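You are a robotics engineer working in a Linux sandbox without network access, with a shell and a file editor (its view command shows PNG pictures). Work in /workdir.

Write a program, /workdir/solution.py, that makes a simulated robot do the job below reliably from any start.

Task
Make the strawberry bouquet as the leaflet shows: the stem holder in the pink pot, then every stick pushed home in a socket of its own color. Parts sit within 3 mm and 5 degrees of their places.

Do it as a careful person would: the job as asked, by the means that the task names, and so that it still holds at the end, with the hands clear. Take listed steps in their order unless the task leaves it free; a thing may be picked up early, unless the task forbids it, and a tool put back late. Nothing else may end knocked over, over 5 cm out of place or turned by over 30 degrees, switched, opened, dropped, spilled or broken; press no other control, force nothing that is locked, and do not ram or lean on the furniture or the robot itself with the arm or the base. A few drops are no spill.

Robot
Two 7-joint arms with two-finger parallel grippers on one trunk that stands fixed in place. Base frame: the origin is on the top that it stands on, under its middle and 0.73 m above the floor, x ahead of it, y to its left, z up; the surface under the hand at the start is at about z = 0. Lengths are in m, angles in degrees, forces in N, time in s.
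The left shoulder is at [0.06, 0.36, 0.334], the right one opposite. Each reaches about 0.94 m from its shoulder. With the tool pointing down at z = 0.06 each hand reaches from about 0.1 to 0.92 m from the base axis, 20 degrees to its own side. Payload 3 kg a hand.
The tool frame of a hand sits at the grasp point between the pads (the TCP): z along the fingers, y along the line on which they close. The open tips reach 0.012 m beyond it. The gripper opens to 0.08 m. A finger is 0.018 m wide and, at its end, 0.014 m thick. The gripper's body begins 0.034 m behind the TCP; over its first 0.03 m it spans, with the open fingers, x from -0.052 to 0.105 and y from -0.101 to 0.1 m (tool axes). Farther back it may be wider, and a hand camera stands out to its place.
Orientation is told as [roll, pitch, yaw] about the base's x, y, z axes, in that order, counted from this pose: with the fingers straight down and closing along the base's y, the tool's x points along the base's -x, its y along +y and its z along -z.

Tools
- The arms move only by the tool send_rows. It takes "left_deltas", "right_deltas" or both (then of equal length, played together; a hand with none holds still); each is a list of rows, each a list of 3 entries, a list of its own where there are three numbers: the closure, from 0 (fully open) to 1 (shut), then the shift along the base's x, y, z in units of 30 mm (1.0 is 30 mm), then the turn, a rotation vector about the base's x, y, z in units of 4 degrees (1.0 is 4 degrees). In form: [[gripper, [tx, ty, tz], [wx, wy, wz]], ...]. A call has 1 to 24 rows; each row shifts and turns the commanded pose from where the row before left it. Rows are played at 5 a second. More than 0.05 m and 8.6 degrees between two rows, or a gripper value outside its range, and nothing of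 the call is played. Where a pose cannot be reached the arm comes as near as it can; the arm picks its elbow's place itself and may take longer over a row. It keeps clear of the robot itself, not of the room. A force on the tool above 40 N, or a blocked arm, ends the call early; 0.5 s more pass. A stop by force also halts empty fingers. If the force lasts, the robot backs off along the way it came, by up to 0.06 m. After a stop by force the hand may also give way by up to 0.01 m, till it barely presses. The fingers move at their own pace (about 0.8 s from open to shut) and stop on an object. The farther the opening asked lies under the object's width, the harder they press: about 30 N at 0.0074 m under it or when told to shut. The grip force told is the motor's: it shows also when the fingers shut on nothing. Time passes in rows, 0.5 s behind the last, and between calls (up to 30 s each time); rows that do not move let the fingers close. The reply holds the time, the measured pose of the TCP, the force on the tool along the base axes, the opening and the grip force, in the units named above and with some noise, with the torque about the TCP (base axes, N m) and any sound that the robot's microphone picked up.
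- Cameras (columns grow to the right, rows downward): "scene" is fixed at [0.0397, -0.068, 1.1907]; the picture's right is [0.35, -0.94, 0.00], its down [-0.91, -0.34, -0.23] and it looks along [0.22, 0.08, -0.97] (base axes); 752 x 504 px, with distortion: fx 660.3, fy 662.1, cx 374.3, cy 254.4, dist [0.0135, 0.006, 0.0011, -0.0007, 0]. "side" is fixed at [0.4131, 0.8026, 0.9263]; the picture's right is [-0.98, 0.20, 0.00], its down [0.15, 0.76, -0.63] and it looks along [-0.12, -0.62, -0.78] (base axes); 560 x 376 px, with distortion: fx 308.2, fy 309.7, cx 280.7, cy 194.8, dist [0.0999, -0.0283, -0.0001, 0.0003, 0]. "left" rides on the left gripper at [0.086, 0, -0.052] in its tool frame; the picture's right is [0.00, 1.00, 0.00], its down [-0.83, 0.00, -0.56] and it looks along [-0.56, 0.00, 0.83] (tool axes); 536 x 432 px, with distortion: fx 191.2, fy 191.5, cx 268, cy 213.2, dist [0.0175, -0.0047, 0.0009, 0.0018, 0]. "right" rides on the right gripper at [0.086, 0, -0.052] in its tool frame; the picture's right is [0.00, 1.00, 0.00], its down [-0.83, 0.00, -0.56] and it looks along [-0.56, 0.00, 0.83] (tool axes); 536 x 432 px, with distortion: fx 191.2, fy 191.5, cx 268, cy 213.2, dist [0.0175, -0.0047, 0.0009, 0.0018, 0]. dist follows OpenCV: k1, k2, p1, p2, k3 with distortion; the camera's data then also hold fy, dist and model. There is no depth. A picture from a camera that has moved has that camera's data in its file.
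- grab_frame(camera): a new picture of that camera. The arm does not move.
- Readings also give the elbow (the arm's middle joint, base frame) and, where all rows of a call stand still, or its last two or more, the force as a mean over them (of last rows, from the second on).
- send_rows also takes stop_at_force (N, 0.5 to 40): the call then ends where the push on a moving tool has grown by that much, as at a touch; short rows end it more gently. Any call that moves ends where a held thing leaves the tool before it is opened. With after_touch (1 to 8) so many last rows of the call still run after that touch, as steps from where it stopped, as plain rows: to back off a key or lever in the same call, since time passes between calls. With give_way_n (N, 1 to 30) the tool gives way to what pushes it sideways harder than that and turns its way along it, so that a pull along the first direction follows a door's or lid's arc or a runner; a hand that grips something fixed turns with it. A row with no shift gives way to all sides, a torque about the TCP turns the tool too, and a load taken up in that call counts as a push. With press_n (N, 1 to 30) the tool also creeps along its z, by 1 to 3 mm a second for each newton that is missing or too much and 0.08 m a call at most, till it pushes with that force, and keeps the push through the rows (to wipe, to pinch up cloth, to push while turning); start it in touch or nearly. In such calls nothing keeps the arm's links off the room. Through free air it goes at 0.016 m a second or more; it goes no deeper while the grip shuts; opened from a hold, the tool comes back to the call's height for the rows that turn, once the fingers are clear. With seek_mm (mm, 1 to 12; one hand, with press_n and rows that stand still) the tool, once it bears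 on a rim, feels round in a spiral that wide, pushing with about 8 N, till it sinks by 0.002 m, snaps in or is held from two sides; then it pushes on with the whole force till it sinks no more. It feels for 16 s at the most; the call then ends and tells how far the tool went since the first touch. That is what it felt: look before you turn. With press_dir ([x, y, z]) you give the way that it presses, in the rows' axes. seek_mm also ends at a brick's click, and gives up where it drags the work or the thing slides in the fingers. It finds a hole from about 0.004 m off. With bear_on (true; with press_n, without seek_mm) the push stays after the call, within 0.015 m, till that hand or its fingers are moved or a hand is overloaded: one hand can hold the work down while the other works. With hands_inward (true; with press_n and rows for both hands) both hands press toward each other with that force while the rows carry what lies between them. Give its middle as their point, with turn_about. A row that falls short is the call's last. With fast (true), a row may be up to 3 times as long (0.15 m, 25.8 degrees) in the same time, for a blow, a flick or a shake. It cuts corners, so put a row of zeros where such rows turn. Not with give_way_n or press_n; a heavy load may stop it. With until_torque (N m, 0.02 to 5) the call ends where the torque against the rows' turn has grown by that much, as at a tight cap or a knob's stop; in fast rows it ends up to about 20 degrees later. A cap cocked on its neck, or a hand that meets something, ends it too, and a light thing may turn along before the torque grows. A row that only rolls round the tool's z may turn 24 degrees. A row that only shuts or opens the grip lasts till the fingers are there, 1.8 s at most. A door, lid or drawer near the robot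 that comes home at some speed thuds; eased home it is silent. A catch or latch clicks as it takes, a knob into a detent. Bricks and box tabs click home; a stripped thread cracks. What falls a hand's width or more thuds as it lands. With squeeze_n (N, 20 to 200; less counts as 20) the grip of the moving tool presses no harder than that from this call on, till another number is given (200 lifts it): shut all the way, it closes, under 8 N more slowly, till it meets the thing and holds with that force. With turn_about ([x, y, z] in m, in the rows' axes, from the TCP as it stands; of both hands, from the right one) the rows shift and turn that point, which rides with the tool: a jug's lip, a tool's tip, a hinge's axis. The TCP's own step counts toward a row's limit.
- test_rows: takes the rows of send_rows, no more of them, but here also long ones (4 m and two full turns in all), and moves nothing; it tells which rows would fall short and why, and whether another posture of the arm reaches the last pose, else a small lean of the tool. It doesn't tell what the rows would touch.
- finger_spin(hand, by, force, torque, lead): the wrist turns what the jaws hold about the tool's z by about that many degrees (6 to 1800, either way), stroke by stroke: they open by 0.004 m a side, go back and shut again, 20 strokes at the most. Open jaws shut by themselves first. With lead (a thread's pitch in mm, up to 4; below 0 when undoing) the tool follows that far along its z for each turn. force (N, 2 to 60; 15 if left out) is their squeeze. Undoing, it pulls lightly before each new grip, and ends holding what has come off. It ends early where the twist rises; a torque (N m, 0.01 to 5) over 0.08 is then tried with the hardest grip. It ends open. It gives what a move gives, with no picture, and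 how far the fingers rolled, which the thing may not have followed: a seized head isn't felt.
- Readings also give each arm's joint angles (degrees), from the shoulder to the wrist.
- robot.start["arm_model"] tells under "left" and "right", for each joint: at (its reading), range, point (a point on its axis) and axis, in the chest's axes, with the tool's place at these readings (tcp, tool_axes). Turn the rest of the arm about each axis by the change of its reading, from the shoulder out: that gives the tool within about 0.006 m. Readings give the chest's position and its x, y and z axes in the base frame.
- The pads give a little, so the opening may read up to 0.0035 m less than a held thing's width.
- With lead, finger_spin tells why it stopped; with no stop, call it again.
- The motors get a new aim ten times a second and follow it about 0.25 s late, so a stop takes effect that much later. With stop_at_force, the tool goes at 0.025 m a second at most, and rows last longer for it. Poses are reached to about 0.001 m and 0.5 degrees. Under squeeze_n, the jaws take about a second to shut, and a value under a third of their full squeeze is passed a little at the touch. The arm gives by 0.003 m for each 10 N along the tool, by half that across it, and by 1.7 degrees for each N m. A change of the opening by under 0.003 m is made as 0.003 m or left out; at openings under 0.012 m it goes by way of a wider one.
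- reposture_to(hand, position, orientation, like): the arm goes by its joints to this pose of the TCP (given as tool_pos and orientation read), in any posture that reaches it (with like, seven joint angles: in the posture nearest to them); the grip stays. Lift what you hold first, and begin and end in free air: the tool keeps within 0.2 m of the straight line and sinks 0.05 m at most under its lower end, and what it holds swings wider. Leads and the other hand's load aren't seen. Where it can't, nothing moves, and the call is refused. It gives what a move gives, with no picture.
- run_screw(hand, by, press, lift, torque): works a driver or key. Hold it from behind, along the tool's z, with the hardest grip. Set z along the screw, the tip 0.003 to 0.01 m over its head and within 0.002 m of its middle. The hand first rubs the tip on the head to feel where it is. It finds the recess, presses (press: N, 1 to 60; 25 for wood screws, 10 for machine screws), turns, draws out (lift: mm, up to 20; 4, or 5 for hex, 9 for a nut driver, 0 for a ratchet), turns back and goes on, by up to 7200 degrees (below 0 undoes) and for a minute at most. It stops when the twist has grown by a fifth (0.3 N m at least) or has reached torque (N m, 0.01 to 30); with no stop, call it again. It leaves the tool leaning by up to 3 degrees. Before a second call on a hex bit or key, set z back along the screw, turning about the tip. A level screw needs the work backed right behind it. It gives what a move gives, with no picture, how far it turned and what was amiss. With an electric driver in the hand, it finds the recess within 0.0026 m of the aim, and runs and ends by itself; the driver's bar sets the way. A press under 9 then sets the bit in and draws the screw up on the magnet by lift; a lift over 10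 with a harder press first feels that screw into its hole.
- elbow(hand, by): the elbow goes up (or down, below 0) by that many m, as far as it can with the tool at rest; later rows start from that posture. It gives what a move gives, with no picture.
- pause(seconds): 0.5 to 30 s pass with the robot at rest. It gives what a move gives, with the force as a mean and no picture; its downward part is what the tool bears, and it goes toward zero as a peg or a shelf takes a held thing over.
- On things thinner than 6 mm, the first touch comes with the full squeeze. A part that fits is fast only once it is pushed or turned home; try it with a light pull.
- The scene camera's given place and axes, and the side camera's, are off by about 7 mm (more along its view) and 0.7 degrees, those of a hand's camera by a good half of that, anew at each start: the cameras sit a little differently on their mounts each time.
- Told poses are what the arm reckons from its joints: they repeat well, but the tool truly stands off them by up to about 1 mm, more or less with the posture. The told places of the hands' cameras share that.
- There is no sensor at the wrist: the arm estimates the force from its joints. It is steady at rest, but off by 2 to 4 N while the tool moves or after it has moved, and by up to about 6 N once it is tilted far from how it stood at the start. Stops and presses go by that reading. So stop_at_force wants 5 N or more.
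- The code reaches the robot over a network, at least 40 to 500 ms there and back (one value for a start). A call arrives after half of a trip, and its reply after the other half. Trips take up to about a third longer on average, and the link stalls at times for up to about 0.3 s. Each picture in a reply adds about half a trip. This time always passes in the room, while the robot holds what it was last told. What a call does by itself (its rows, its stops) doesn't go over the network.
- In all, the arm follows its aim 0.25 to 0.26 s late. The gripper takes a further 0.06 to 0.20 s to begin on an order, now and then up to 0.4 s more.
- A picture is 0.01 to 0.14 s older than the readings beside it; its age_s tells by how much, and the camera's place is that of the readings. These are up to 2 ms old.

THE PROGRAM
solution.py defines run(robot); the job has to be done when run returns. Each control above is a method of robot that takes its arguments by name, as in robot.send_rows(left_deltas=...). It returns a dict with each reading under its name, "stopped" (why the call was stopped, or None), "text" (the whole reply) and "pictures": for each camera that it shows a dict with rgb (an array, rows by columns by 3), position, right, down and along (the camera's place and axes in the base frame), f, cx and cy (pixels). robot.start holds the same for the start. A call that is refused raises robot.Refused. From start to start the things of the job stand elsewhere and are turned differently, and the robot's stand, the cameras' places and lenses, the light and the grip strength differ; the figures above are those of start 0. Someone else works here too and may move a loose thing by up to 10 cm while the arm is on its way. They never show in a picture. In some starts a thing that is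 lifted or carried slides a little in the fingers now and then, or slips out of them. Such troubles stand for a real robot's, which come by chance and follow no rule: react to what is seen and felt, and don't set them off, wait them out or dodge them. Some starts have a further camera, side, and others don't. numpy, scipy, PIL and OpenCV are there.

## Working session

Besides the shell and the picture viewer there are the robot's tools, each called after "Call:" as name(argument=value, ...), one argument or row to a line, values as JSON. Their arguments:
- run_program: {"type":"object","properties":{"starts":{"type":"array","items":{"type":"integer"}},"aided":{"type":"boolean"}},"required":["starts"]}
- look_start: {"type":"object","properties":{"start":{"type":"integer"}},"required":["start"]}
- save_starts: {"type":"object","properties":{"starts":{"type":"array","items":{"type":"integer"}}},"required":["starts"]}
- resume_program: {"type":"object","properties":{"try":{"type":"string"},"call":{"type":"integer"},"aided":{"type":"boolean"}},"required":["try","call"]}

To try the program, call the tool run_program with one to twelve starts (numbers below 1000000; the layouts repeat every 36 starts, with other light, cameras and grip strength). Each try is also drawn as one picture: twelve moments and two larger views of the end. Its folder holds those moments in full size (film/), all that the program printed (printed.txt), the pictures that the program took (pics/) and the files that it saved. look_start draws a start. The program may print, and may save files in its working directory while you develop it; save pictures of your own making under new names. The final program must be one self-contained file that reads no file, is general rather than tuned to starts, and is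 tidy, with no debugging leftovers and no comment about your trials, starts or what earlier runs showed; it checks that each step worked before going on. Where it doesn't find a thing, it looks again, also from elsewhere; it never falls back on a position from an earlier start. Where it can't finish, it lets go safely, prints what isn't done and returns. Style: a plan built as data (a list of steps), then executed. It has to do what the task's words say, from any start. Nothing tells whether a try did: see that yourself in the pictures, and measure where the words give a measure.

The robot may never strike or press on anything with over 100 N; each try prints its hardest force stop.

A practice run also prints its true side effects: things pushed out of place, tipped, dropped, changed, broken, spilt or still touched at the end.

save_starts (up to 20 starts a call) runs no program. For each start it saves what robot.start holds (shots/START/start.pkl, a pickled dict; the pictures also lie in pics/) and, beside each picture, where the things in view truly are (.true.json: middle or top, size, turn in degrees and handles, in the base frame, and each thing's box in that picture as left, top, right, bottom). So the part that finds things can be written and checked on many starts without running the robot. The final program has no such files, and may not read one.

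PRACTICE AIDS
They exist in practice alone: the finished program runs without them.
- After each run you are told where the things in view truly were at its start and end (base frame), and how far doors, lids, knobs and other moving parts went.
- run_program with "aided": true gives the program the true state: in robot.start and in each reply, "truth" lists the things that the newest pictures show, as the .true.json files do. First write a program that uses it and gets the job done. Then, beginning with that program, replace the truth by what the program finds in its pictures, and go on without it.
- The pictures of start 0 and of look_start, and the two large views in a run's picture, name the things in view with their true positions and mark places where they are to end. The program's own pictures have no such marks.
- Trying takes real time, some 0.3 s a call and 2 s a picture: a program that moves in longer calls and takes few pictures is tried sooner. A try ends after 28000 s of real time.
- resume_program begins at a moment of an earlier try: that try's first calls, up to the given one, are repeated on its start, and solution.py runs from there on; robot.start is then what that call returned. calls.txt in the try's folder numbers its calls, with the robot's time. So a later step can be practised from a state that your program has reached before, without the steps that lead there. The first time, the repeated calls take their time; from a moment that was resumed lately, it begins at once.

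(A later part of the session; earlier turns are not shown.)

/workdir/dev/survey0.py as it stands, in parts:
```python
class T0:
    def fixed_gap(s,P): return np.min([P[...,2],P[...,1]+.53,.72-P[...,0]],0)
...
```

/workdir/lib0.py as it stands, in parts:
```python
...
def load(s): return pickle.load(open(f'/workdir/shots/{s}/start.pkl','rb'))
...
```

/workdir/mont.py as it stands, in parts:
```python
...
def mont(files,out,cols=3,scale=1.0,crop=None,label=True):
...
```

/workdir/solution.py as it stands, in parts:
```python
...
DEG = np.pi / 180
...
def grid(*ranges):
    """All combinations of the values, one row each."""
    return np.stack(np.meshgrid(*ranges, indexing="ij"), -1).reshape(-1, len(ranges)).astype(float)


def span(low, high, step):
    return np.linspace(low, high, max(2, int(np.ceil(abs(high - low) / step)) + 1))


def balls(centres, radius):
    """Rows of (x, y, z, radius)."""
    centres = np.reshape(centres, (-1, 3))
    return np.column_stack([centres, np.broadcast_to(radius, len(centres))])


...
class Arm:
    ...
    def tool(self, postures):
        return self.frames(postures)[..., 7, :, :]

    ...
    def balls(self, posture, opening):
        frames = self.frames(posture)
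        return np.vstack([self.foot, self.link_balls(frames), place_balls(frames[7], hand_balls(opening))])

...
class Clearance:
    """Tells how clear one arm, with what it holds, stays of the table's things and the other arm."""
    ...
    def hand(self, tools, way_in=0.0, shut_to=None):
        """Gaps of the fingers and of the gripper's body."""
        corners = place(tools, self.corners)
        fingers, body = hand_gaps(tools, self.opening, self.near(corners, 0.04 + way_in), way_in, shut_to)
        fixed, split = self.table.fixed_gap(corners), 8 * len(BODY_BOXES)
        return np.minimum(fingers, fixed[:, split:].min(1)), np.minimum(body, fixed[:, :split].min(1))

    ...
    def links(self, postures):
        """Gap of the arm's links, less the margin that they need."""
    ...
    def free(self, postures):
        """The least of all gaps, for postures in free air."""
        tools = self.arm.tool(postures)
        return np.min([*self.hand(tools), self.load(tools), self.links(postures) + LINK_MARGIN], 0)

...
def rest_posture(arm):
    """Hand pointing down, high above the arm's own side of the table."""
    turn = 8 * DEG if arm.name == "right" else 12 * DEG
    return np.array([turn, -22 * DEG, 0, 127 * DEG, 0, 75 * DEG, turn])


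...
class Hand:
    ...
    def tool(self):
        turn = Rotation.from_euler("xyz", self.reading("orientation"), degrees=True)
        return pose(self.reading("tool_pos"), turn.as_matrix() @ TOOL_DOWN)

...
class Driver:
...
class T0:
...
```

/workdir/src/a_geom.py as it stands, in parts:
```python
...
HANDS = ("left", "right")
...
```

```bash
cd /workdir && cat src/b_arm.py src/e_motion.py
```

```text
# ---------------------------------------------------------------------------- the arms

TOOL_DOWN = np.diag([-1.0, 1.0, -1.0])
FULL_OPENING = 80 * MM
JOINT_OFFSETS = np.array([[0, 0, 0], [0, 0, 0], [0, 0, 0], [82.5, 0, 316], [-82.5, 0, 384],
                          [0, 0, 0], [-88, 0, 107], [0, 0, 100]]) * MM
# Balls (link, x, y, z, radius) that wrap the links of the right arm; the left is its mirror image.
LINK_BALLS = np.array([
    [0, 0, 0, -165, 62], [0, 0, -10, -110, 64], [0, 0, -35, -55, 64], [0, 0, -68, 0, 64],
    [1, 0, 20, 0, 64], [1, 0, 68, 0, 64], [1, 0, 35, 55, 64], [1, 0, 10, 110, 62], [1, 0, 0, 165, 60],
    [2, 0, 0, 220, 60], [2, 30, 15, 270, 62], [2, 82, 55, 316, 60],
    [3, 0, -55, 0, 60], [3, 0, 0, 0, 58], [3, -45, -20, 45, 62], [3, -82, 0, 95, 60],
    [4, 0, 0, -235, 58], [4, 0, 25, -185, 52], [4, 0, 60, -140, 42], [4, 0, 82, -95, 40],
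    [4, 0, 88, -50, 44], [4, 0, 78, 0, 52], [4, 0, 30, 0, 56],
    [5, 0, -5, 0, 54], [5, -45, 0, -15, 54], [5, -88, 0, -35, 50], [5, -88, 0, 0, 50], [5, -88, 0, 35, 48]])
LINK_OF_BALL = LINK_BALLS[:, 0]
# Boxes of the gripper in the tool frame, mirrored in y: body, collar, block, camera, stalk, wrist.
BODY_BOXES = np.array([
    [-21, 21, -103, 103, -125, -34], [-30, 30, -40, 40, -115, -70], [-53, -20, -19, 19, -87, -45],
    [74, 112, -15, 15, -86, -51], [20, 80, -6, 6, -103, -70], [-45, 45, -45, 45, -165, -111],
    [-26, 26, -95, 95, -163, -118]]) * MM
# Boxes of a finger, with y counted from its pad.
FINGER_BOXES = np.array([[-9, 9, 0, 14, -6, 12], [-10, 10, 1, 20, -18, -6], [-11, 11, 4, 27, -36, -18]]) * MM
BODY_BALLS = np.vstack([
    balls(grid([0], span(-84, 84, 28), [-54, -80, -106]), 25), balls([[-35, 0, -58], [-35, 0, -76]], 25),
    balls([94, 0, -68], 23), balls([[35, 0, -95], [50, 0, -88], [65, 0, -81]], 10),
    balls([0, 0, -138], 52), balls([[0, -68, -140], [0, 68, -140]], 30)]) * MM
FINGER_BALLS = np.array([[0, 7, 4, 11], [0, 10, -8, 11], [0, 16, -20, 12], [0, 17, -30, 12]]) * MM
# The camera's frame (right, down, along) in the tool frame, as built.
CAMERA_MOUNT = pose([0.086, 0, -0.052], np.array([[0, 1, 0], [-0.828, 0, -0.5607], [-0.5607, 0, 0.828]]).T)


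def both_fingers(points, opening):
    one = np.array(points, float)
    one[:, 1] += opening / 2
    two = one.copy()
    two[:, 1] *= -1
    return np.vstack([one, two])


def hand_balls(opening):
    return np.vstack([BODY_BALLS, both_fingers(FINGER_BALLS, opening)])


def hand_corners(opening):
    def corners(boxes):
        return np.vstack([grid(box[:2], box[2:4], box[4:]) for box in boxes])
    return np.vstack([corners(BODY_BOXES), both_fingers(corners(FINGER_BOXES), opening)])


def hand_gaps(tools, opening, things, way_in=0.0, shut_to=None):
    """Least distance of the fingers and of the body from the balls, for each tool pose.

    way_in adds the room swept while coming in along the tool's z, shut_to that swept by closing.
    """
    fingers, body = np.ones((2, len(tools)))
    if len(things) == 0:
        return fingers, body
    stretch = np.array([0, 0, 0, 0, -way_in, 0])
    pad = np.array([0, 0, opening if shut_to is None else shut_to, opening, 0, 0]) / 2
    chunk = max(1, 200000 // len(things))
    for first in range(0, len(tools), chunk):
        local = place(invert(tools[first:first + chunk]), things[:, :3]).astype(np.float32)
        x, y, z = local[..., 0], np.abs(local[..., 1]), local[..., 2]
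        reach = things[:, 3] + 0.04
        which, ball = np.nonzero((x > -0.053 - reach) & (x < 0.112 + reach) & (y < 0.103 + reach)
                                 & (z < 0.012 + reach) & (z > -0.165 - way_in - reach))
        x, y, z = x[which, ball], y[which, ball], z[which, ball]
        for out, boxes in ((fingers, FINGER_BOXES + pad), (body, BODY_BOXES)):
            gaps = np.min([box_gap(x, y, z, (box + stretch).tolist()) for box in boxes], 0)
            np.minimum.at(out, first + which, gaps - things[ball, 3])
    return np.minimum(fingers, 0.04), np.minimum(body, 0.04)


class Arm:
    """Kinematics of one arm.  Postures are in radians, with the same sense on both sides."""

    def __init__(self, name, start):
        model = start["arm_model"][name]
        self.name = name
        self.sense = np.array([-1, 1, -1, 1, -1, 1, -1]) if name == "left" else np.ones(7)
        self.shoulder = np.array(model["point"][0]) + start["chest position"]
        self.low, self.high = np.sort(np.array(model["range"]) * DEG * self.sense[:, None], 1).T
        self.foot = balls(self.shoulder * [1, 1, 0] + [[0, 0, 0.02], [0, 0, 0.09], [-0.07, 0, 0.04]],
                          [0.105, 0.08, 0.105])

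    def frames(self, postures):
        """The seven link frames and the tool frame: (..., 8, 4, 4)."""
        frame, out = pose(self.shoulder), []
        for joint in range(7):
            frame = frame @ pose(JOINT_OFFSETS[joint], spin(1 if joint % 2 else 2, postures[..., joint]))
            out.append(frame)
        return np.stack(out + [frame @ pose(JOINT_OFFSETS[7])], -3)

    def tool(self, postures):
        return self.frames(postures)[..., 7, :, :]

    def link_balls(self, frames):
        links = frames[..., LINK_OF_BALL, :3, :]
        local = LINK_BALLS[:, 1:4] * MM * [1, self.sense[0], 1]
        centres = np.einsum("...kij,kj->...ki", links[..., :3], local) + links[..., 3]
        return np.concatenate([centres, np.broadcast_to(LINK_BALLS[:, 4:] * MM, centres.shape[:-1] + (1,))], -1)

    def balls(self, posture, opening):
        frames = self.frames(posture)
        return np.vstack([self.foot, self.link_balls(frames), place_balls(frames[7], hand_balls(opening))])

    def slack(self, postures):
        """How far the postures stay from the joint limits."""
        return np.minimum(postures - self.low, self.high - postures).min(-1)

    def solve(self, tools, step=5 * DEG, slack=4 * DEG):
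        """Postures for the tool poses, sampled over the last joint: (index of the pose, posture)."""
        tools = np.reshape(tools, (-1, 4, 4))
        last = np.arange(self.low[6] + slack, self.high[6] - slack, step)
        wrist = tools[:, None, :3, :3] @ spin(2, -last)
        back = np.einsum("nkji,nj->nki", wrist, self.shoulder - tools[:, :3, 3]) + JOINT_OFFSETS[6:].sum(0)
        (ux, _, uz), (fx, _, fz) = JOINT_OFFSETS[3:5]
        upper, fore = np.hypot(ux, uz), np.hypot(fx, fz)
        bend = ((back ** 2).sum(-1) - upper ** 2 - fore ** 2) / (2 * upper * fore)
        q4 = np.arccos(np.clip(bend, -1, 1)) + np.arctan2(ux, uz) - np.arctan2(fx, fz)
        side, ahead = uz * np.sin(q4) - ux * np.cos(q4) - fx, -(ux * np.sin(q4) + uz * np.cos(q4) + fz)
        reach = np.hypot(back[..., 0], back[..., 2])
        index, k = np.nonzero((np.abs(bend) < 0.96) & (np.abs(ahead) < reach) & (q4 < self.high[3] - slack))
        back, wrist, q4, side, ahead, reach = (v[index, k] for v in (back, wrist, q4, side, ahead, reach))
        found = []
        for flip in (1, -1):
            q6 = flip * np.arccos(ahead / reach) - np.arctan2(back[:, 0], back[:, 2])
            q6 = (q6 + np.pi / 2) % (2 * np.pi) - np.pi / 2
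            q5 = np.arctan2(-back[:, 1] * side, (np.cos(q6) * back[:, 0] + np.sin(q6) * back[:, 2]) * side)
            axes = wrist @ spin(1, -q6) @ spin(2, -q5) @ spin(1, -q4)
            for lean in (1, -1):
                found.append(np.stack([np.arctan2(lean * axes[:, 1, 2], lean * axes[:, 0, 2]),
                                       lean * np.arccos(np.clip(axes[:, 2, 2], -1, 1)),
                                       np.arctan2(lean * axes[:, 2, 1], -lean * axes[:, 2, 0]),
                                       q4, q5, q6, last[k]], 1))
        postures, index = np.concatenate(found), np.tile(index, 4)
        keep = (self.slack(postures) > slack) & (np.abs(postures[:, [0, 2]]).max(1) < 115 * DEG)
        return index[keep], postures[keep]

    def follow(self, posture, goal, step=0.012):
        """The postures that the controller takes on a straight move, or None where it would fall short."""
        start = self.tool(posture)
        shift, turn = offset(start, goal)
        trail = [posture]
        for share in span(0, 1, step / max(norm(shift), 0.15 * norm(turn), 1e-6))[1:]:
            aim, q = between(start, goal, share), trail[-1]
            for _ in range(2):
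                frames = self.frames(q)
                axes = frames[np.arange(7), :3, [2, 1, 2, 1, 2, 1, 2]]
                jacobian = np.hstack([np.cross(axes, frames[7, :3, 3] - frames[:7, :3, 3]), axes]).T
                miss = np.concatenate(offset(frames[7], aim))
                q = q + jacobian.T @ np.linalg.solve(jacobian @ jacobian.T + 1e-6 * np.eye(6), miss)
            if self.slack(q) < 1.5 * DEG or np.abs(q - trail[-1]).max() > 14 * DEG or q[3] < 38 * DEG:
                return None
            trail.append(q)
        return np.array(trail)

    def strain(self, postures):
        """A cost that favours an upright elbow and joints well inside their ranges."""
        room = np.minimum(postures - self.low, self.high - postures)
        near_limit = np.exp(-room / (np.array([15, 15, 15, 5, 15, 12, 15]) * DEG)).sum(-1)
        return (postures[..., [0, 2, 4]] ** 2 @ [0.15, 0.3, 0.15]) + 1.5 * near_limit


# ---------------------------------------------------------------------------- keeping clear

POLE = np.vstack([balls(np.linspace([0, 0, 0.1], [-0.17, 0, 0.8], 24), 0.028),
                  balls(np.linspace([-0.07, 0, 0.06], [0.06, 0, 0.06], 8), 0.04), balls([0, 0, 0.02], 0.055)])
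LINK_MARGIN = 15 * MM


class Clearance:
    """Tells how clear one arm, with what it holds, stays of the table's things and the other arm."""

    def __init__(self, arm, table, things, opening, other_arm=None, held=None):
        self.arm, self.table, self.opening, self.held = arm, table, opening, held
        self.things = things
        self.bulky = np.vstack([POLE] if other_arm is None else [POLE, other_arm])
        self.tree = cKDTree(things[:, :3])
        self.corners = hand_corners(opening)

    def near(self, points, reach):
        low, high = points.reshape(-1, 3).min(0) - reach, points.reshape(-1, 3).max(0) + reach
        things = np.vstack([self.things, self.bulky])
        return things[((things[:, :3] > low - things[:, 3:]) & (things[:, :3] < high + things[:, 3:])).all(1)]

    def to_things(self, some):
        distance, index = self.tree.query(some[..., :3], k=2, distance_upper_bound=some[..., 3].max() + 0.07)
        radius = np.append(self.things[:, 3], 0)[index]
        return np.minimum((distance - radius).min(-1) - some[..., 3], 0.05).min(-1)

    def hand(self, tools, way_in=0.0, shut_to=None):
        """Gaps of the fingers and of the gripper's body."""
        corners = place(tools, self.corners)
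        fingers, body = hand_gaps(tools, self.opening, self.near(corners, 0.04 + way_in), way_in, shut_to)
        fixed, split = self.table.fixed_gap(corners), 8 * len(BODY_BOXES)
        return np.minimum(fingers, fixed[:, split:].min(1)), np.minimum(body, fixed[:, :split].min(1))

    def load(self, tools):
        """Gap of the held thing."""
        if self.held is None:
            return np.ones(len(tools))
        held = place_balls(tools, self.held)
        fixed = (self.table.fixed_gap(held[..., :3]) - held[..., 3]).min(-1)
        return np.minimum(np.minimum(self.to_things(held), ball_gap(held, self.bulky)), fixed)

    def links(self, postures):
        """Gap of the arm's links, less the margin that they need."""
        frames = self.arm.frames(postures)
        links = self.arm.link_balls(frames)
        moving = links[:, LINK_OF_BALL >= 2]
        hand = place_balls(frames[:, 7], BODY_BALLS[::2] if self.held is None
                           else np.vstack([BODY_BALLS[::2], self.held[::3]]))
        trunk = np.concatenate([links[:, LINK_OF_BALL <= 1], np.broadcast_to(self.arm.foot, (len(links), 3, 4))], 1)
        return np.min([self.to_things(moving), ball_gap(moving, self.bulky),
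                       (self.table.fixed_gap(moving[..., :3]) - moving[..., 3]).min(-1),
                       ball_gap(np.concatenate([links[:, -9:], hand], 1), trunk) + 8 * MM,
                       ball_gap(hand, links[:, 9:17])], 0) - LINK_MARGIN

    def free(self, postures):
        """The least of all gaps, for postures in free air."""
        tools = self.arm.tool(postures)
        return np.min([*self.hand(tools), self.load(tools), self.links(postures) + LINK_MARGIN], 0)

    def postures_for(self, tools, near=None, step=5 * DEG):
        """For each reachable tool pose its best clear posture: (index of the pose, posture, cost)."""
        index, postures = self.arm.solve(tools, step)
        cost = self.arm.strain(postures)
        if near is not None:
            cost = cost + 0.05 * ((postures - near) ** 2).sum(1)
        order = np.lexsort((cost, index))
        index, postures, cost = index[order], postures[order], cost[order]
        rank = np.arange(len(index)) - np.searchsorted(index, index)
        keep, unsolved = np.zeros(len(index), bool), np.ones(len(index), bool)
        for tried in (rank < 2, (rank >= 2) & (rank % 3 == 1) & (rank < 60)):
            tried = np.nonzero(tried & unsolved)[0]
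            if len(tried):
                gap = self.links(postures[tried])
                keep[tried] = gap > 0
                cost[tried] += np.exp(-np.maximum(gap, 0) / 0.01)
                unsolved = ~np.isin(index, index[keep])
        order = np.lexsort((cost, index))
        order = order[keep[order]]
        best = order[np.unique(index[order], return_index=True)[1]]
        return index[best], postures[best], cost[best]

    def route(self, start, goal, margin=0.022):
        """Waypoints, the goal last, between which the joints can move evenly; None if none are found."""
        ends = np.array([start, goal])
        end_gaps, end_balls = np.maximum(self.free(ends), 0), self.probes(ends)

        def passable(a, b):
            length = norm(np.diff(self.probes(np.linspace(a, b, 5)), axis=0)).max(-1).sum()
            postures = np.linspace(a, b, int(length / 0.02) + 3)
            for some in (postures[2:-1:4], postures[1:-1]):
                if len(some):
                    away = norm(self.probes(some)[:, None] - end_balls).max(-1)
                    needed = np.minimum((0.8 * end_gaps - MM + 0.15 * away).min(1), margin)
                    if (self.free(some) < needed).any():
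                        return False
            return True

        if passable(start, goal):
            return [goal]
        random = np.random.default_rng(0)
        trees = [[(start, None)], [(goal, None)]]
        raised = [self.follow_up(end, height) for height in (0.06, 0.13) for end in ends]
        samples = [q for q in raised if q is not None] + [rest_posture(self.arm)]
        for attempt in range(260):
            if attempt < len(samples):
                sample = samples[attempt]
            else:
                centre = (start + (goal - start) * random.random(7), ends[attempt % 2], samples[-1])[attempt % 3]
                sample = np.clip(centre + random.normal(0, random.uniform(0.1, 0.7), 7),
                                 self.arm.low + 5 * DEG, self.arm.high - 5 * DEG)
            if self.free(sample[None])[0] < (0.005 if attempt < len(samples) else margin):
                continue
            joined = 0
            for tree in trees:
                nearest = np.argsort([norm(node - sample) for node, _ in tree])[:2]
                parent = next((i for i in nearest if passable(tree[i][0], sample)), None)
                if parent is not None:
                    tree.append((sample, parent))
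                    joined += 1
            if joined == 2:
                path = self.branch(trees[0])[::-1] + self.branch(trees[1])[1:]
                short = [0]
                while short[-1] < len(path) - 1:
                    short.append(next(j for j in range(len(path) - 1, short[-1], -1)
                                      if j == short[-1] + 1 or passable(path[short[-1]], path[j])))
                return [path[j] for j in short[1:]]
        return None

    def probes(self, postures):
        """A few points of the arm, to measure how far it moves."""
        frames = self.arm.frames(postures)
        tips = place(frames[:, 7], np.array([[0, 0, 0.1], [0.1, 0, -0.06], [0, 0.1, -0.06], [0, -0.1, -0.06]]))
        return np.concatenate([frames[:, [3, 4], :3, 3], tips], 1)

    def follow_up(self, posture, height):
        trail = self.arm.follow(posture, shifted(self.arm.tool(posture), EZ * height), step=0.03)
        return None if trail is None else trail[-1]

    @staticmethod
    def branch(tree):
        nodes, index = [], len(tree) - 1
        while index is not None:
            node, index = tree[index]
            nodes.append(node)
        return nodes


def rest_posture(arm):
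    """Hand pointing down, high above the arm's own side of the table."""
    turn = 8 * DEG if arm.name == "right" else 12 * DEG
    return np.array([turn, -22 * DEG, 0, 127 * DEG, 0, 75 * DEG, turn])


# ---------------------------------------------------------------------------- driving the robot

class Hand:
    """One arm of the robot: its commanded pose, its grip and its camera."""

    def __init__(self, driver, name):
        self.driver, self.name = driver, name
        self.arm = Arm(name, driver.robot.start)
        self.aim = self.tool
        self.closure = 1 - self.opening / FULL_OPENING
        self.lens_error = np.zeros(6)

    def reading(self, key):
        return np.array(self.driver.readings[f"{self.name}_{key}"], float)

    @property
    def tool(self):
        turn = Rotation.from_euler("xyz", self.reading("orientation"), degrees=True)
        return pose(self.reading("tool_pos"), turn.as_matrix() @ TOOL_DOWN)

    @property
    def posture(self):
        return self.reading("joint angles") * DEG * self.arm.sense

    @property
    def opening(self):
        return float(self.reading("opening"))

    def balls(self):
        return self.arm.balls(self.posture, self.opening)

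    def send(self, rows, **options):
        rows = [[float(np.clip(self.closure, 0, 1)), (shift / 0.03).tolist(), (turn / (4 * DEG)).tolist()]
                for shift, turn in rows]
        return self.driver.call("send_rows", **{f"{self.name}_deltas": rows}, **options)

    def move(self, goal, step=0.015, **options):
        """A straight move.  Returns why it stopped early, or None."""
        start = self.aim
        shift, turn = offset(start, goal)
        count = int(np.ceil(max(norm(shift) / step, norm(turn) / (5 * DEG), 1)))
        for first in range(0, count, 24):
            stopped = self.send([(shift / count, turn / count)] * min(24, count - first), **options)
            if stopped:
                share = (self.tool[:3, 3] - start[:3, 3]) @ shift / max(shift @ shift, 1e-12)
                self.aim = between(start, goal, share) if "row's line" in stopped else self.tool
                return stopped
        self.aim = goal
        return None

    def grip(self, opening, squeeze=200):
        self.closure = 1 - opening / FULL_OPENING
        return self.send([(np.zeros(3), np.zeros(3))], squeeze_n=squeeze)

    def swing(self, posture):
        """An even move of the joints, in parts short enough to stay near a straight line."""
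        start = self.posture
        for parts in range(1, 12):
            steps = np.linspace(start, posture, 8 * parts + 1)
            points = self.arm.tool(steps)[:, :3, 3]
            arcs = np.array([points[8 * i:8 * i + 9] for i in range(parts)])
            bulge = norm(arcs - np.linspace(arcs[:, 0], arcs[:, -1], 9, axis=1)).max()
            dip = (arcs[:, [0, -1], 2].min(1) - arcs[..., 2].min(1)).max()
            if bulge < 0.08 and dip < 0.025 and np.abs(posture - start).max() < parts * 100 * DEG:
                break
        for target in steps[8::8]:
            tool = self.arm.tool(target)
            turn = Rotation.from_matrix(tool[:3, :3] @ TOOL_DOWN).as_euler("xyz", degrees=True)
            stopped = self.driver.call("reposture_to", hand=self.name, position=tool[:3, 3].tolist(),
                                       orientation=turn.tolist(), like=(target / DEG * self.arm.sense).tolist())
            self.aim = self.tool if stopped else tool
            if stopped:
                return stopped
            if np.abs(self.posture - target).max() > 15 * DEG:
                return "the arm took another posture"
        return None


class Driver:
    def __init__(self, robot):
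        self.robot, self.readings = robot, robot.start
        self.hands = {name: Hand(self, name) for name in HANDS}

    def call(self, control, **arguments):
        try:
            self.readings = getattr(self.robot, control)(**arguments)
        except self.robot.Refused as refusal:
            return f"refused: {refusal}"
        return self.readings["stopped"]
```

```bash
cd /workdir && cat dev/survey0.py dev/fake0.py lib0.py mont.py rect.py
```

```text
class T0:
    def fixed_gap(s,P): return np.min([P[...,2],P[...,1]+.53,.72-P[...,0]],0)
def camera_tool(at,target,yaw):
    along=unit(np.array(target)-at); down=unit(across(heading(yaw),along))
    return pose(at,np.stack([np.cross(down,along),down,along],1))@invert(CAMERA_MOUNT)
VIEWS={'left':[((.42,.52,.30),(.44,.56,0),-10),((.28,.48,.30),(.28,.50,0),20),((.27,.31,.29),(.27,.31,0),0),((.42,.30,.30),(.43,.30,0),-50),((.40,.12,.30),(.42,.12,0),-80),((.24,.14,.29),(.24,.14,0),-30),((.33,.0,.29),(.35,0,0),30)],
'right':[((.42,-.37,.30),(.44,-.43,0),10),((.27,-.36,.30),(.27,-.40,0),0),((.24,-.20,.29),(.24,-.20,0),25),((.42,-.20,.30),(.43,-.20,0),60),((.39,-.02,.30),(.42,.0,0),90),((.22,-.04,.29),(.22,-.04,0),40),((.33,.08,.29),(.37,.08,0),-20)]}
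def run(robot):
    import pickle,time
    d=Driver(robot); out=[]
    things=np.vstack([balls(grid(span(.22,.42,.02),span(-.52,.5,.02),[.155]),.01),balls([[x,y,(x-.47)*1.5] for x in span(.47,.65,.02) for y in span(-.4,.35,.02)],.01)])
    def go(h,q):
        H=d.hands[h];c=Clearance(H.arm,T0(),things,.08,d.hands[OTHER[h]].balls())
        r=c.route(H.posture,q)
        if r is None: print('no route',h); return False
        for w in r:
            s=H.swing(w)
            if s: print('STOP',s)
        return True
    for h in HANDS: go(h,rest_posture(d.hands[h].arm))
    for h in HANDS:
        H=d.hands[h]
        for at,tg,yaw in VIEWS[h]:
            c=Clearance(H.arm,T0(),things,.08,d.hands[OTHER[h]].balls())
            T=camera_tool(np.array(at),tg,yaw*DEG)
            i,q,_=c.postures_for(T[None],H.posture)
            if not len(i) or c.free(q)[0]<.005: print('no posture',h,at,len(i) and c.free(q)); continue
            if go(h,q[0]) and not getattr(robot,'fake',0): out.append((h,robot.grab_frame(camera=h)['pictures'][h],{k:v for k,v in d.readings.items() if k not in('pictures','truth')}))
        go(h,rest_posture(H.arm))
    if not getattr(robot,'fake',0): pickle.dump((robot.start,out),open('survey.pkl','wb'))
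import sys,time; sys.path.insert(0,'/workdir')
from lib0 import load
exec(open('solution.py').read())
class Fake:
    fake=1
    class Refused(Exception): pass
    def __init__(s,k): s.start=load(k); s.r=dict(s.start); s.n=0
    def reposture_to(s,hand,position,orientation,like):
        s.r=dict(s.r); s.r[hand+'_tool_pos']=position; s.r[hand+'_orientation']=orientation; s.r[hand+'_joint angles']=like; s.n+=1; print(hand,np.round(position,2),np.round(like)); return s.r
t=time.time();f=Fake(23);run(f);print(f.n,time.time()-t)
import cv2, numpy as np, pickle, json, glob
def proj(p, P):
    P=np.atleast_2d(np.asarray(P,float))-p['position']
    x=P@p['right'];y=P@p['down'];z=P@p['along']
    x=x/z;y=y/z
    k1,k2,p1,p2,k3=p['dist']
    r2=x*x+y*y;f=1+k1*r2+k2*r2*r2+k3*r2**3
    xd=x*f+2*p1*x*y+p2*(r2+2*x*x);yd=y*f+p1*(r2+2*y*y)+2*p2*x*y
    return np.stack([p['f']*xd+p['cx'],p['fy']*yd+p['cy']],-1)
def ortho(p,x0,x1,y0,y1,z=0.02,res=0.001):
    xs=np.arange(x1,x0,-res);ys=np.arange(y1,y0,-res)
    X,Y=np.meshgrid(xs,ys,indexing='ij')
    uv=proj(p,np.stack([X.ravel(),Y.ravel(),np.full(X.size,z)],1)).reshape(X.shape+(2,)).astype(np.float32)
    return cv2.remap(p['rgb'],uv[...,0],uv[...,1],cv2.INTER_CUBIC)
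def load(s): return pickle.load(open(f'/workdir/shots/{s}/start.pkl','rb'))
def truth(s):
    seen={}
    for f in sorted(glob.glob(f'/workdir/shots/{s}/pics/*.true.json')):
        for t in json.load(open(f))['things']:
            seen[(t['name'],tuple(t['centre']))]=t
    return list(seen.values())
def loadpic(fn):
    p=json.load(open(fn.replace('.png','.json')))
    for k in ('position','right','down','along','dist'): p[k]=np.array(p[k],float)
    p['rgb']=cv2.imread(fn)[...,::-1].copy()
    return p
import sys,cv2,numpy as np,os
def mont(files,out,cols=3,scale=1.0,crop=None,label=True):
    ims=[]
    for f in files:
        im=cv2.imread(f) if isinstance(f,str) else f
        if crop: im=im[crop[1]:crop[3],crop[0]:crop[2]]
        im=cv2.resize(im,None,fx=scale,fy=scale,interpolation=cv2.INTER_CUBIC if scale>1 else cv2.INTER_AREA)
        if label and isinstance(f,str): cv2.putText(im,os.path.basename(f)[:-4],(4,14),0,0.5,(0,255,255),1)
        ims.append(im)
    h=max(i.shape[0] for i in ims);w=max(i.shape[1] for i in ims)
    ims=[cv2.copyMakeBorder(i,0,h-i.shape[0],0,w-i.shape[1],0) for i in ims]
    while len(ims)%cols: ims.append(np.zeros_like(ims[0]))
    cv2.imwrite(out,np.vstack([np.hstack(ims[i:i+cols]) for i in range(0,len(ims),cols)]))
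if __name__=='__main__':
    out,cols,scale=sys.argv[1],int(sys.argv[2]),float(sys.argv[3]); a=sys.argv[4:]; crop=None
    if ',' in a[0]: crop=[int(x) for x in a[0].split(',')]; a=a[1:]
    mont(a,out,cols,scale,crop)
from lib0 import *
def rect(p,o,eu,ev,ur,vr,res=0.0005,grid=0.02,gain=1.0):
    us=np.arange(ur[0],ur[1],res);vs=np.arange(vr[0],vr[1],res);U,V=np.meshgrid(us,vs)
    uv=proj(p,(np.array(o)+U[...,None]*np.array(eu)+V[...,None]*np.array(ev)).reshape(-1,3)).reshape(U.shape+(2,)).astype('f')
    im=np.clip(cv2.remap(p['rgb'],uv[...,0],uv[...,1],cv2.INTER_CUBIC)[...,::-1]*gain,0,255).astype(np.uint8).copy()
    for u in np.arange(np.ceil(ur[0]/grid),ur[1]/grid):
        x=int(round((u*grid-ur[0])/res)); im[::4,min(x,im.shape[1]-1)]=(0,255,255); cv2.putText(im,str(int(round(u*grid*1000))),(x-10,10),0,.33,(0,255,255))
    for v in np.arange(np.ceil(vr[0]/grid),vr[1]/grid):
        y=int(round((v*grid-vr[0])/res)); im[min(y,im.shape[0]-1),::4]=(0,255,255); cv2.putText(im,str(int(round(v*grid*1000))),(0,y),0,.33,(0,255,255))
    return im
```

```bash
cd /workdir && sed -i 's/frames\[:, \[3, 4\], :3, 3\]/frames[:, 3:5, :3, 3]/' src/e_motion.py && sed -i 's/balls(np.linspace(\[-0.07, 0, 0.06\], \[0.06, 0, 0.06\], 8), 0.04), balls(\[0, 0, 0.02\], 0.055)/balls(np.linspace([-0.08, 0, 0.065], [0.06, 0, 0.065], 8), 0.042), balls([0, 0, 0.02], 0.055)/' src/e_motion.py && cat src/a_geom.py src/b_arm.py src/e_motion.py dev/survey0.py > solution.py && python3 dev/fake0.py
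```

```text
left [0.49 0.45 0.43] [-12. -22.  -0. 127.  -0.  75. -12.]
no route right
left [0.47 0.52 0.21] [-32.   7.  18. 128. -22.  74. -10.]
left [0.32 0.5  0.21] [-21. -12.  -4. 150.  -7.  75.   0.]
left [0.32 0.5  0.27] [-21. -19.  -3. 146.  -6.  85.  -1.]
left [0.31 0.31 0.2 ] [  7. -17.   2. 157.   5.  74.   5.]
left [0.45 0.27 0.21] [ 39.   2. -19. 134. -17.  73. -20.]
left [0.41 0.08 0.21] [ 36.   9.  11. 126. -23.  75. -20.]
left [0.41 0.08 0.27] [ 36.   3.  11. 123. -21.  82. -23.]
left [0.28 0.12 0.2 ] [ 53.  -6.  -9. 145.   7.  74.  10.]
left [0.28 0.12 0.26] [ 52. -12.  -9. 142.   6.  84.  12.]
left [0.37 0.02 0.2 ] [  8.   3.  31. 137.  34.  56.  45.]
left [0.49 0.45 0.43] [-12. -22.  -0. 127.  -0.  75. -12.]
no route right
no route right
no route right
no route right
no route right
no route right
no route right
no route right
12 3.1060502529144287
```

```bash
cd /workdir && cat > /tmp/t.py <<'E'
import sys,time; sys.path.insert(0,'/workdir')
from lib0 import load
exec(open('solution.py').read())
class R: pass
r=R(); r.start=load(23)
d=Driver(r)
things=np.vstack([balls(grid(span(.22,.42,.02),span(-.52,.5,.02),[.155]),.01),balls([[x,y,(x-.47)*1.5] for x in span(.47,.65,.02) for y in span(-.4,.35,.02)],.01)])
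H=d.hands['right'];c=Clearance(H.arm,T0(),things,.08,d.hands['left'].balls())
q=np.array([H.posture,rest_posture(H.arm)])
print(q/DEG,c.free(q),c.links(q),c.hand(H.arm.tool(q)),H.arm.tool(q)[:,:3,3])
E
python3 /tmp/t.py
```

```text
[[-15.6 -17.3  -1.  135.5  -0.3  61.8 -16.4]
 [  8.  -22.    0.  127.    0.   75.    8. ]] [-0.06221159  0.04960627] [-0.02427263  0.03460627] (array([-0.02615928,  0.16391141]), array([-0.06221159,  0.12791141])) [[ 0.49131706 -0.48913656  0.34436415]
 [ 0.49411874 -0.29908859  0.43109751]]
```

```bash
cd /workdir && python3 - <<'E'
s=open('dev/survey0.py').read()
s=s.replace("def fixed_gap(s,P): return np.min([P[...,2],P[...,1]+.53,.72-P[...,0]],0)","wall=-.53;front=.72\n    def fixed_gap(s,P): return np.min([P[...,2],P[...,1]-s.wall,s.front-P[...,0]],0)")
s=s.replace("d=Driver(robot); out=[]","d=Driver(robot); out=[]\n    b=np.vstack([H.balls() for H in d.hands.values()]);T0.wall=min(-.53,(b[:,1]-b[:,3]).min()-.005);T0.front=max(.72,(b[:,0]+b[:,3]).max()+.005)")
open('dev/survey0.py','w').write(s)
E
cat src/a_geom.py src/b_arm.py src/e_motion.py dev/survey0.py > solution.py && python3 dev/fake0.py; for k in 0 1 2 3 4 5 6 7 8 9 10 11; do sed "s/Fake(23)/Fake($k)/" dev/fake0.py > /tmp/f.py; python3 /tmp/f.py | grep -v '^left\|^right'; done
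```

```text
left [0.49 0.45 0.43] [-12. -22.  -0. 127.  -0.  75. -12.]
right [ 0.49 -0.3   0.43] [  8. -22.   0. 127.   0.  75.   8.]
left [0.47 0.52 0.21] [-32.   7.  18. 128. -22.  74. -10.]
left [0.32 0.5  0.21] [-21. -12.  -4. 150.  -7.  75.   0.]
left [0.32 0.5  0.27] [-21. -19.  -3. 146.  -6.  85.  -1.]
left [0.31 0.31 0.2 ] [  7. -17.   2. 157.   5.  74.   5.]
left [0.45 0.27 0.21] [ 39.   2. -19. 134. -17.  73. -20.]
left [0.41 0.08 0.21] [ 36.   9.  11. 126. -23.  75. -20.]
left [0.41 0.08 0.27] [ 36.   3.  11. 123. -21.  82. -23.]
left [0.28 0.12 0.2 ] [ 53.  -6.  -9. 145.   7.  74.  10.]
left [0.28 0.12 0.26] [ 52. -12.  -9. 142.   6.  84.  12.]
left [0.37 0.02 0.2 ] [  8.   3.  31. 137.  34.  56.  45.]
left [0.49 0.45 0.43] [-12. -22.  -0. 127.  -0.  75. -12.]
right [ 0.47 -0.38  0.21] [-18.   5.  21. 130. -15.  78.   5.]
right [ 0.31 -0.37  0.21] [ -5. -19.   7. 157.  -4.  76.   5.]
right [ 0.31 -0.37  0.27] [ -5. -25.   6. 152.  -4.  87.   4.]
right [ 0.28 -0.18  0.2 ] [ 25. -13.  11. 152.   8.  74.   5.]
right [ 0.28 -0.18  0.26] [ 25. -20.  10. 149.   8.  85.   5.]
right [ 0.44 -0.16  0.21] [  5.   8.  29. 127. -19.  77. -15.]
right [0.4  0.03 0.21] [ 47.  16.  10. 115. -24.  75. -20.]
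right [0.4  0.03 0.27] [ 47.  11.  10. 112. -22.  81. -23.]
right [ 0.25 -0.01  0.2 ] [ 16.   7.  41. 132.   6.  76.  15.]
right [ 0.25 -0.01  0.26] [ 16.  -1.  41. 129.   9.  85.  13.]
right [0.38 0.07 0.2 ] [ 23.  13.  23. 123.  25.  56.  50.]
right [ 0.49 -0.3   0.43] [  8. -22.   0. 127.   0.  75.   8.]
25 0.15813493728637695
25 0.1607966423034668
25 0.1609172821044922
25 0.15348434448242188
25 0.1645498275756836
25 0.1576833724975586
25 0.16070318222045898
25 0.16101360321044922
25 0.163100004196167
25 0.16632604598999023
25 0.1612842082977295
25 0.16444754600524902
25 0.15760207176208496
```

```bash
cd /workdir && python3 - <<'E'
s=open('dev/survey0.py').read()
s=s.replace("""out.append((h,robot.grab_frame(camera=h)['pictures'][h],{k:v for k,v in d.readings.items() if k not in('pictures','truth')}))""",
"""
                g=robot.grab_frame(camera=h);out.append((h,g['pictures'][h],dict({k:v for k,v in d.readings.items() if k not in('pictures','truth')},truth=g.get('truth'))))""")
s=s.replace("""    if not getattr(robot,'fake',0): pickle.dump""","""    if not getattr(robot,'fake',0):
        for c in robot.start['pictures']:
            if c in HANDS: continue
            g=robot.grab_frame(camera=c);out.append((c,g['pictures'][c],dict({k:v for k,v in d.readings.items() if k not in('pictures','truth')},truth=g.get('truth'))))
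        pickle.dump""")
open('dev/survey0.py','w').write(s)
E
cat src/a_geom.py src/b_arm.py src/e_motion.py dev/survey0.py > solution.py && python3 dev/fake0.py | tail -1
```

```text
25 0.16696596145629883
```

Call:
run_program(
  starts=[0,1,2],
  aided=true,
)

```text
start 0: the program ran to its end; ended at 46 s after 25 calls; force stops 0; side effects: none; picture: runs/007_start0/film.png
truly, at the start (base frame, m): pink pot middle [0.261, -0.024, 0.038], turned 93.0 degrees; stem holder middle [0.439, 0.118, 0.028], turned -96.0 degrees; gold strawberry skewer middle [0.325, -0.161, 0.02], turned -105.0 degrees; white strawberry skewer middle [0.27, -0.23, 0.077], turned 175.0 degrees; white strawberry skewer middle [0.27, -0.291, 0.077], turned 18.0 degrees; white strawberry skewer middle [0.272, -0.351, 0.077], turned -60.0 degrees; white strawberry skewer middle [0.245, -0.159, 0.022], turned -71.0 degrees; pink strawberry skewer middle [0.27, 0.33, 0.063], turned -114.0 degrees; pink strawberry skewer middle [0.269, 0.271, 0.063], turned -103.0 degrees; pink strawberry skewer middle [0.366, 0.191, 0.056], turned -176.0 degrees; pink strawberry skewer middle [0.271, 0.149, 0.063], turned -6.0 degrees; pink strawberry skewer middle [0.348, 0.553, 0.023], turned 136.0 degrees; pink strawberry skewer middle [0.33, 0.269, 0.063], turned -129.0 degrees; pink strawberry skewer middle [0.33, 0.209, 0.063], turned -82.0 degrees; pink strawberry skewer middle [0.33, 0.15, 0.063], turned -115.0 degrees; chocolate heart pick middle [0.331, -0.348, 0.084], turned 92.0 degrees
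truly, at the end (base frame, m): pink pot middle [0.261, -0.024, 0.038], turned 93.0 degrees; stem holder middle [0.439, 0.118, 0.028], turned -96.0 degrees; gold strawberry skewer middle [0.325, -0.161, 0.02], turned -105.0 degrees; white strawberry skewer middle [0.27, -0.23, 0.077], turned 175.0 degrees; white strawberry skewer middle [0.27, -0.291, 0.077], turned 18.0 degrees; white strawberry skewer middle [0.272, -0.351, 0.077], turned -60.0 degrees; white strawberry skewer middle [0.245, -0.159, 0.022], turned -71.0 degrees; pink strawberry skewer middle [0.27, 0.33, 0.063], turned -114.0 degrees; pink strawberry skewer middle [0.269, 0.271, 0.063], turned -103.0 degrees; pink strawberry skewer middle [0.366, 0.191, 0.056], turned -176.0 degrees; pink strawberry skewer middle [0.271, 0.149, 0.063], turned -6.0 degrees; pink strawberry skewer middle [0.348, 0.553, 0.023], turned 136.0 degrees; pink strawberry skewer middle [0.33, 0.269, 0.063], turned -129.0 degrees; pink strawberry skewer middle [0.33, 0.209, 0.063], turned -82.0 degrees; pink strawberry skewer middle [0.33, 0.15, 0.063], turned -115.0 degrees; chocolate heart pick middle [0.331, -0.348, 0.084], turned 92.0 degrees

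start 1: the program ran to its end; ended at 39 s after 25 calls; force stops 0; side effects: none; picture: runs/007_start1/film.png
truly, at the start (base frame, m): pink pot middle [0.256, -0.033, 0.038], turned 61.0 degrees; stem holder middle [0.452, 0.095, 0.028], turned -87.0 degrees; gold strawberry skewer middle [0.329, -0.288, 0.077], turned 121.0 degrees; white strawberry skewer middle [0.329, -0.178, 0.026], turned 161.0 degrees; white strawberry skewer middle [0.2, -0.252, 0.022], turned 11.0 degrees; white strawberry skewer middle [0.272, -0.351, 0.077], turned -60.0 degrees; white strawberry skewer middle [0.226, -0.165, 0.022], turned -51.0 degrees; pink strawberry skewer middle [0.27, 0.33, 0.063], turned -114.0 degrees; pink strawberry skewer middle [0.272, 0.271, 0.063], turned -98.0 degrees; pink strawberry skewer middle [0.27, 0.211, 0.063], turned 148.0 degrees; pink strawberry skewer middle [0.236, 0.103, 0.021], turned 90.0 degrees; pink strawberry skewer middle [0.33, 0.331, 0.063], turned 131.0 degrees; pink strawberry skewer middle [0.489, 0.296, 0.023], turned -11.0 degrees; pink strawberry skewer middle [0.33, 0.211, 0.063], turned -84.0 degrees; pink strawberry skewer middle [0.36, 0.1, 0.023], turned -54.0 degrees; chocolate heart pick middle [0.331, -0.348, 0.084], turned 92.0 degrees
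truly, at the end (base frame, m): pink pot middle [0.256, -0.033, 0.038], turned 61.0 degrees; stem holder middle [0.452, 0.095, 0.028], turned -87.0 degrees; gold strawberry skewer middle [0.329, -0.288, 0.077], turned 121.0 degrees; white strawberry skewer middle [0.329, -0.178, 0.026], turned 161.0 degrees; white strawberry skewer middle [0.2, -0.252, 0.022], turned 11.0 degrees; white strawberry skewer middle [0.272, -0.351, 0.077], turned -60.0 degrees; white strawberry skewer middle [0.226, -0.165, 0.022], turned -51.0 degrees; pink strawberry skewer middle [0.27, 0.33, 0.063], turned -114.0 degrees; pink strawberry skewer middle [0.272, 0.271, 0.063], turned -98.0 degrees; pink strawberry skewer middle [0.27, 0.211, 0.063], turned 148.0 degrees; pink strawberry skewer middle [0.236, 0.103, 0.021], turned 90.0 degrees; pink strawberry skewer middle [0.33, 0.331, 0.063], turned 131.0 degrees; pink strawberry skewer middle [0.489, 0.296, 0.023], turned -11.0 degrees; pink strawberry skewer middle [0.33, 0.211, 0.063], turned -84.0 degrees; pink strawberry skewer middle [0.36, 0.1, 0.023], turned -54.0 degrees; chocolate heart pick middle [0.331, -0.348, 0.084], turned 92.0 degrees

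start 2: the program ran to its end; ended at 42 s after 26 calls; force stops 0; side effects: none; picture: runs/007_start2/film.png
truly, at the start (base frame, m): pink pot middle [0.286, -0.135, 0.038], turned -77.0 degrees; stem holder middle [0.443, 0.029, 0.028], turned -100.0 degrees; gold strawberry skewer middle [0.329, -0.39, 0.077], turned 121.0 degrees; white strawberry skewer middle [0.201, -0.353, 0.022], turned 20.0 degrees; white strawberry skewer middle [0.306, -0.259, 0.022], turned 144.0 degrees; white strawberry skewer middle [0.272, -0.451, 0.077], turned -60.0 degrees; white strawberry skewer middle [0.36, -0.279, 0.022], turned 134.0 degrees; pink strawberry skewer middle [0.468, 0.35, 0.012], turned -57.0 degrees; pink strawberry skewer middle [0.27, 0.169, 0.063], turned -98.0 degrees; pink strawberry skewer middle [0.244, 0.071, 0.056], turned 86.0 degrees; pink strawberry skewer middle [0.389, 0.083, 0.012], turned -3.0 degrees; pink strawberry skewer middle [0.408, 0.281, 0.026], turned -79.0 degrees; pink strawberry skewer middle [0.381, 0.166, 0.019], turned -175.0 degrees; pink strawberry skewer middle [0.27, -0.002, 0.019], turned 64.0 degrees; pink strawberry skewer middle [0.33, 0.05, 0.063], turned -115.0 degrees; chocolate heart pick middle [0.331, -0.448, 0.084], turned 92.0 degrees
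truly, at the end (base frame, m): pink pot middle [0.286, -0.135, 0.038], turned -77.0 degrees; stem holder middle [0.443, 0.029, 0.028], turned -100.0 degrees; gold strawberry skewer middle [0.329, -0.39, 0.077], turned 121.0 degrees; white strawberry skewer middle [0.201, -0.353, 0.022], turned 20.0 degrees; white strawberry skewer middle [0.306, -0.259, 0.022], turned 144.0 degrees; white strawberry skewer middle [0.272, -0.451, 0.077], turned -60.0 degrees; white strawberry skewer middle [0.36, -0.279, 0.022], turned 134.0 degrees; pink strawberry skewer middle [0.468, 0.35, 0.012], turned -57.0 degrees; pink strawberry skewer middle [0.27, 0.169, 0.063], turned -98.0 degrees; pink strawberry skewer middle [0.244, 0.071, 0.056], turned 86.0 degrees; pink strawberry skewer middle [0.389, 0.083, 0.012], turned -3.0 degrees; pink strawberry skewer middle [0.408, 0.281, 0.026], turned -79.0 degrees; pink strawberry skewer middle [0.381, 0.166, 0.019], turned -175.0 degrees; pink strawberry skewer middle [0.27, -0.002, 0.019], turned 64.0 degrees; pink strawberry skewer middle [0.33, 0.05, 0.063], turned -115.0 degrees; chocolate heart pick middle [0.331, -0.448, 0.084], turned 92.0 degrees
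```

```bash
ls /workdir/runs
```

```text
002_start1
004_start21
005_start21
006_start21
007_start0
007_start1
007_start2
```

```bash
cd /workdir && ls runs/007_start2 runs/007_start2/pics | head -50; cat runs/007_start2/calls.txt | head -20; python3 - <<'E'
import pickle,cv2,numpy as np
from mont import mont
st,out=pickle.load(open('runs/007_start2/survey.pkl','rb'))
for h,p,r in out: print(h,np.round(p['position'],3),p.get('age_s'),len(r['truth']),[t['name'][:5] for t in r['truth']].count('choco'))
print(out[0][1].keys())
mont([p['rgb'][...,::-1] for h,p,r in out[:14]],'v/a.png',4,0.85)
E
```

```text
runs/007_start2:
calls.txt
film
film.png
pics
printed.txt
solution.py

runs/007_start2/pics:
000_left.json
000_left.png
000_right.json
000_right.png
000_scene.json
000_scene.png
000_side.json
000_side.png
1 2.7 s reposture_to
2 4.0 s reposture_to
3 6.3 s reposture_to
4 8.5 s reposture_to
5 9.7 s reposture_to
6 12.1 s reposture_to
7 13.3 s reposture_to
8 15.0 s reposture_to
9 16.6 s reposture_to
10 17.6 s reposture_to
11 19.1 s reposture_to
12 20.2 s reposture_to
13 22.1 s reposture_to
14 24.3 s reposture_to
15 25.8 s reposture_to
16 27.4 s reposture_to
17 28.4 s reposture_to
18 30.1 s reposture_to
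19 31.1 s reposture_to
20 32.7 s reposture_toTraceback (most recent call last):
  File "<stdin>", line 3, in <module>
FileNotFoundError: [Errno 2] No such file or directory: 'runs/007_start2/survey.pkl'
```

View /workdir/v/a.png

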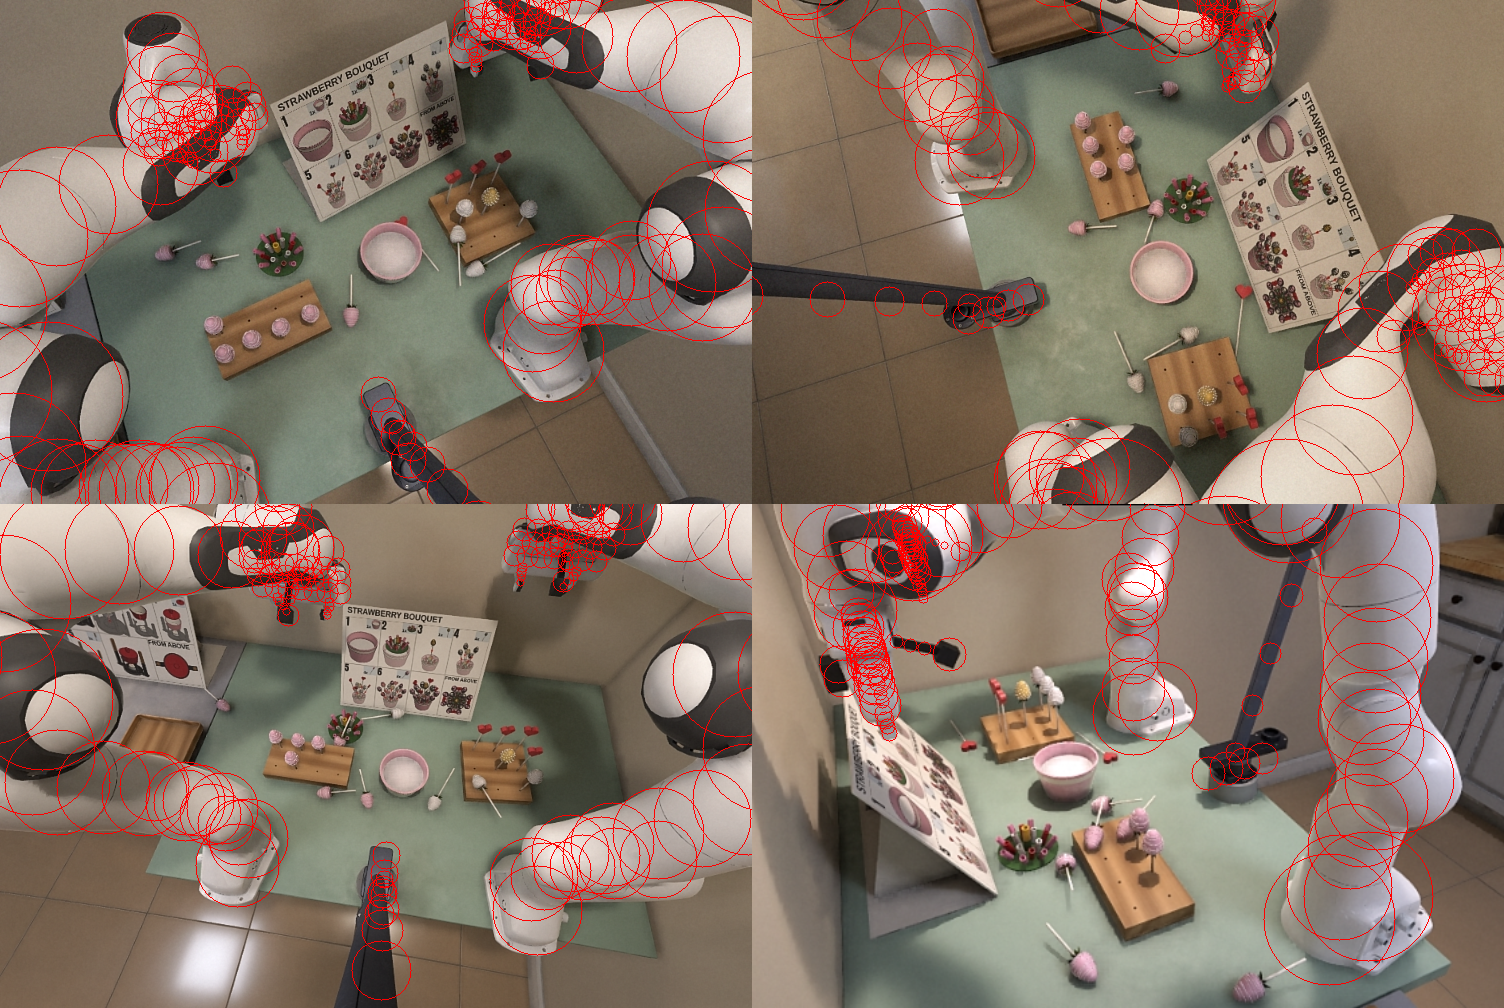

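```bash
cd /workdir && sed -i "s/not getattr(robot,'fake',0)/type(robot).__name__!='Fake'/" dev/survey0.py && cat src/a_geom.py src/b_arm.py src/e_motion.py dev/survey0.py > solution.py && python3 dev/fake0.py | tail -1; cat runs/007_start2/printed.txt
```

```text
25 0.18019461631774902
```

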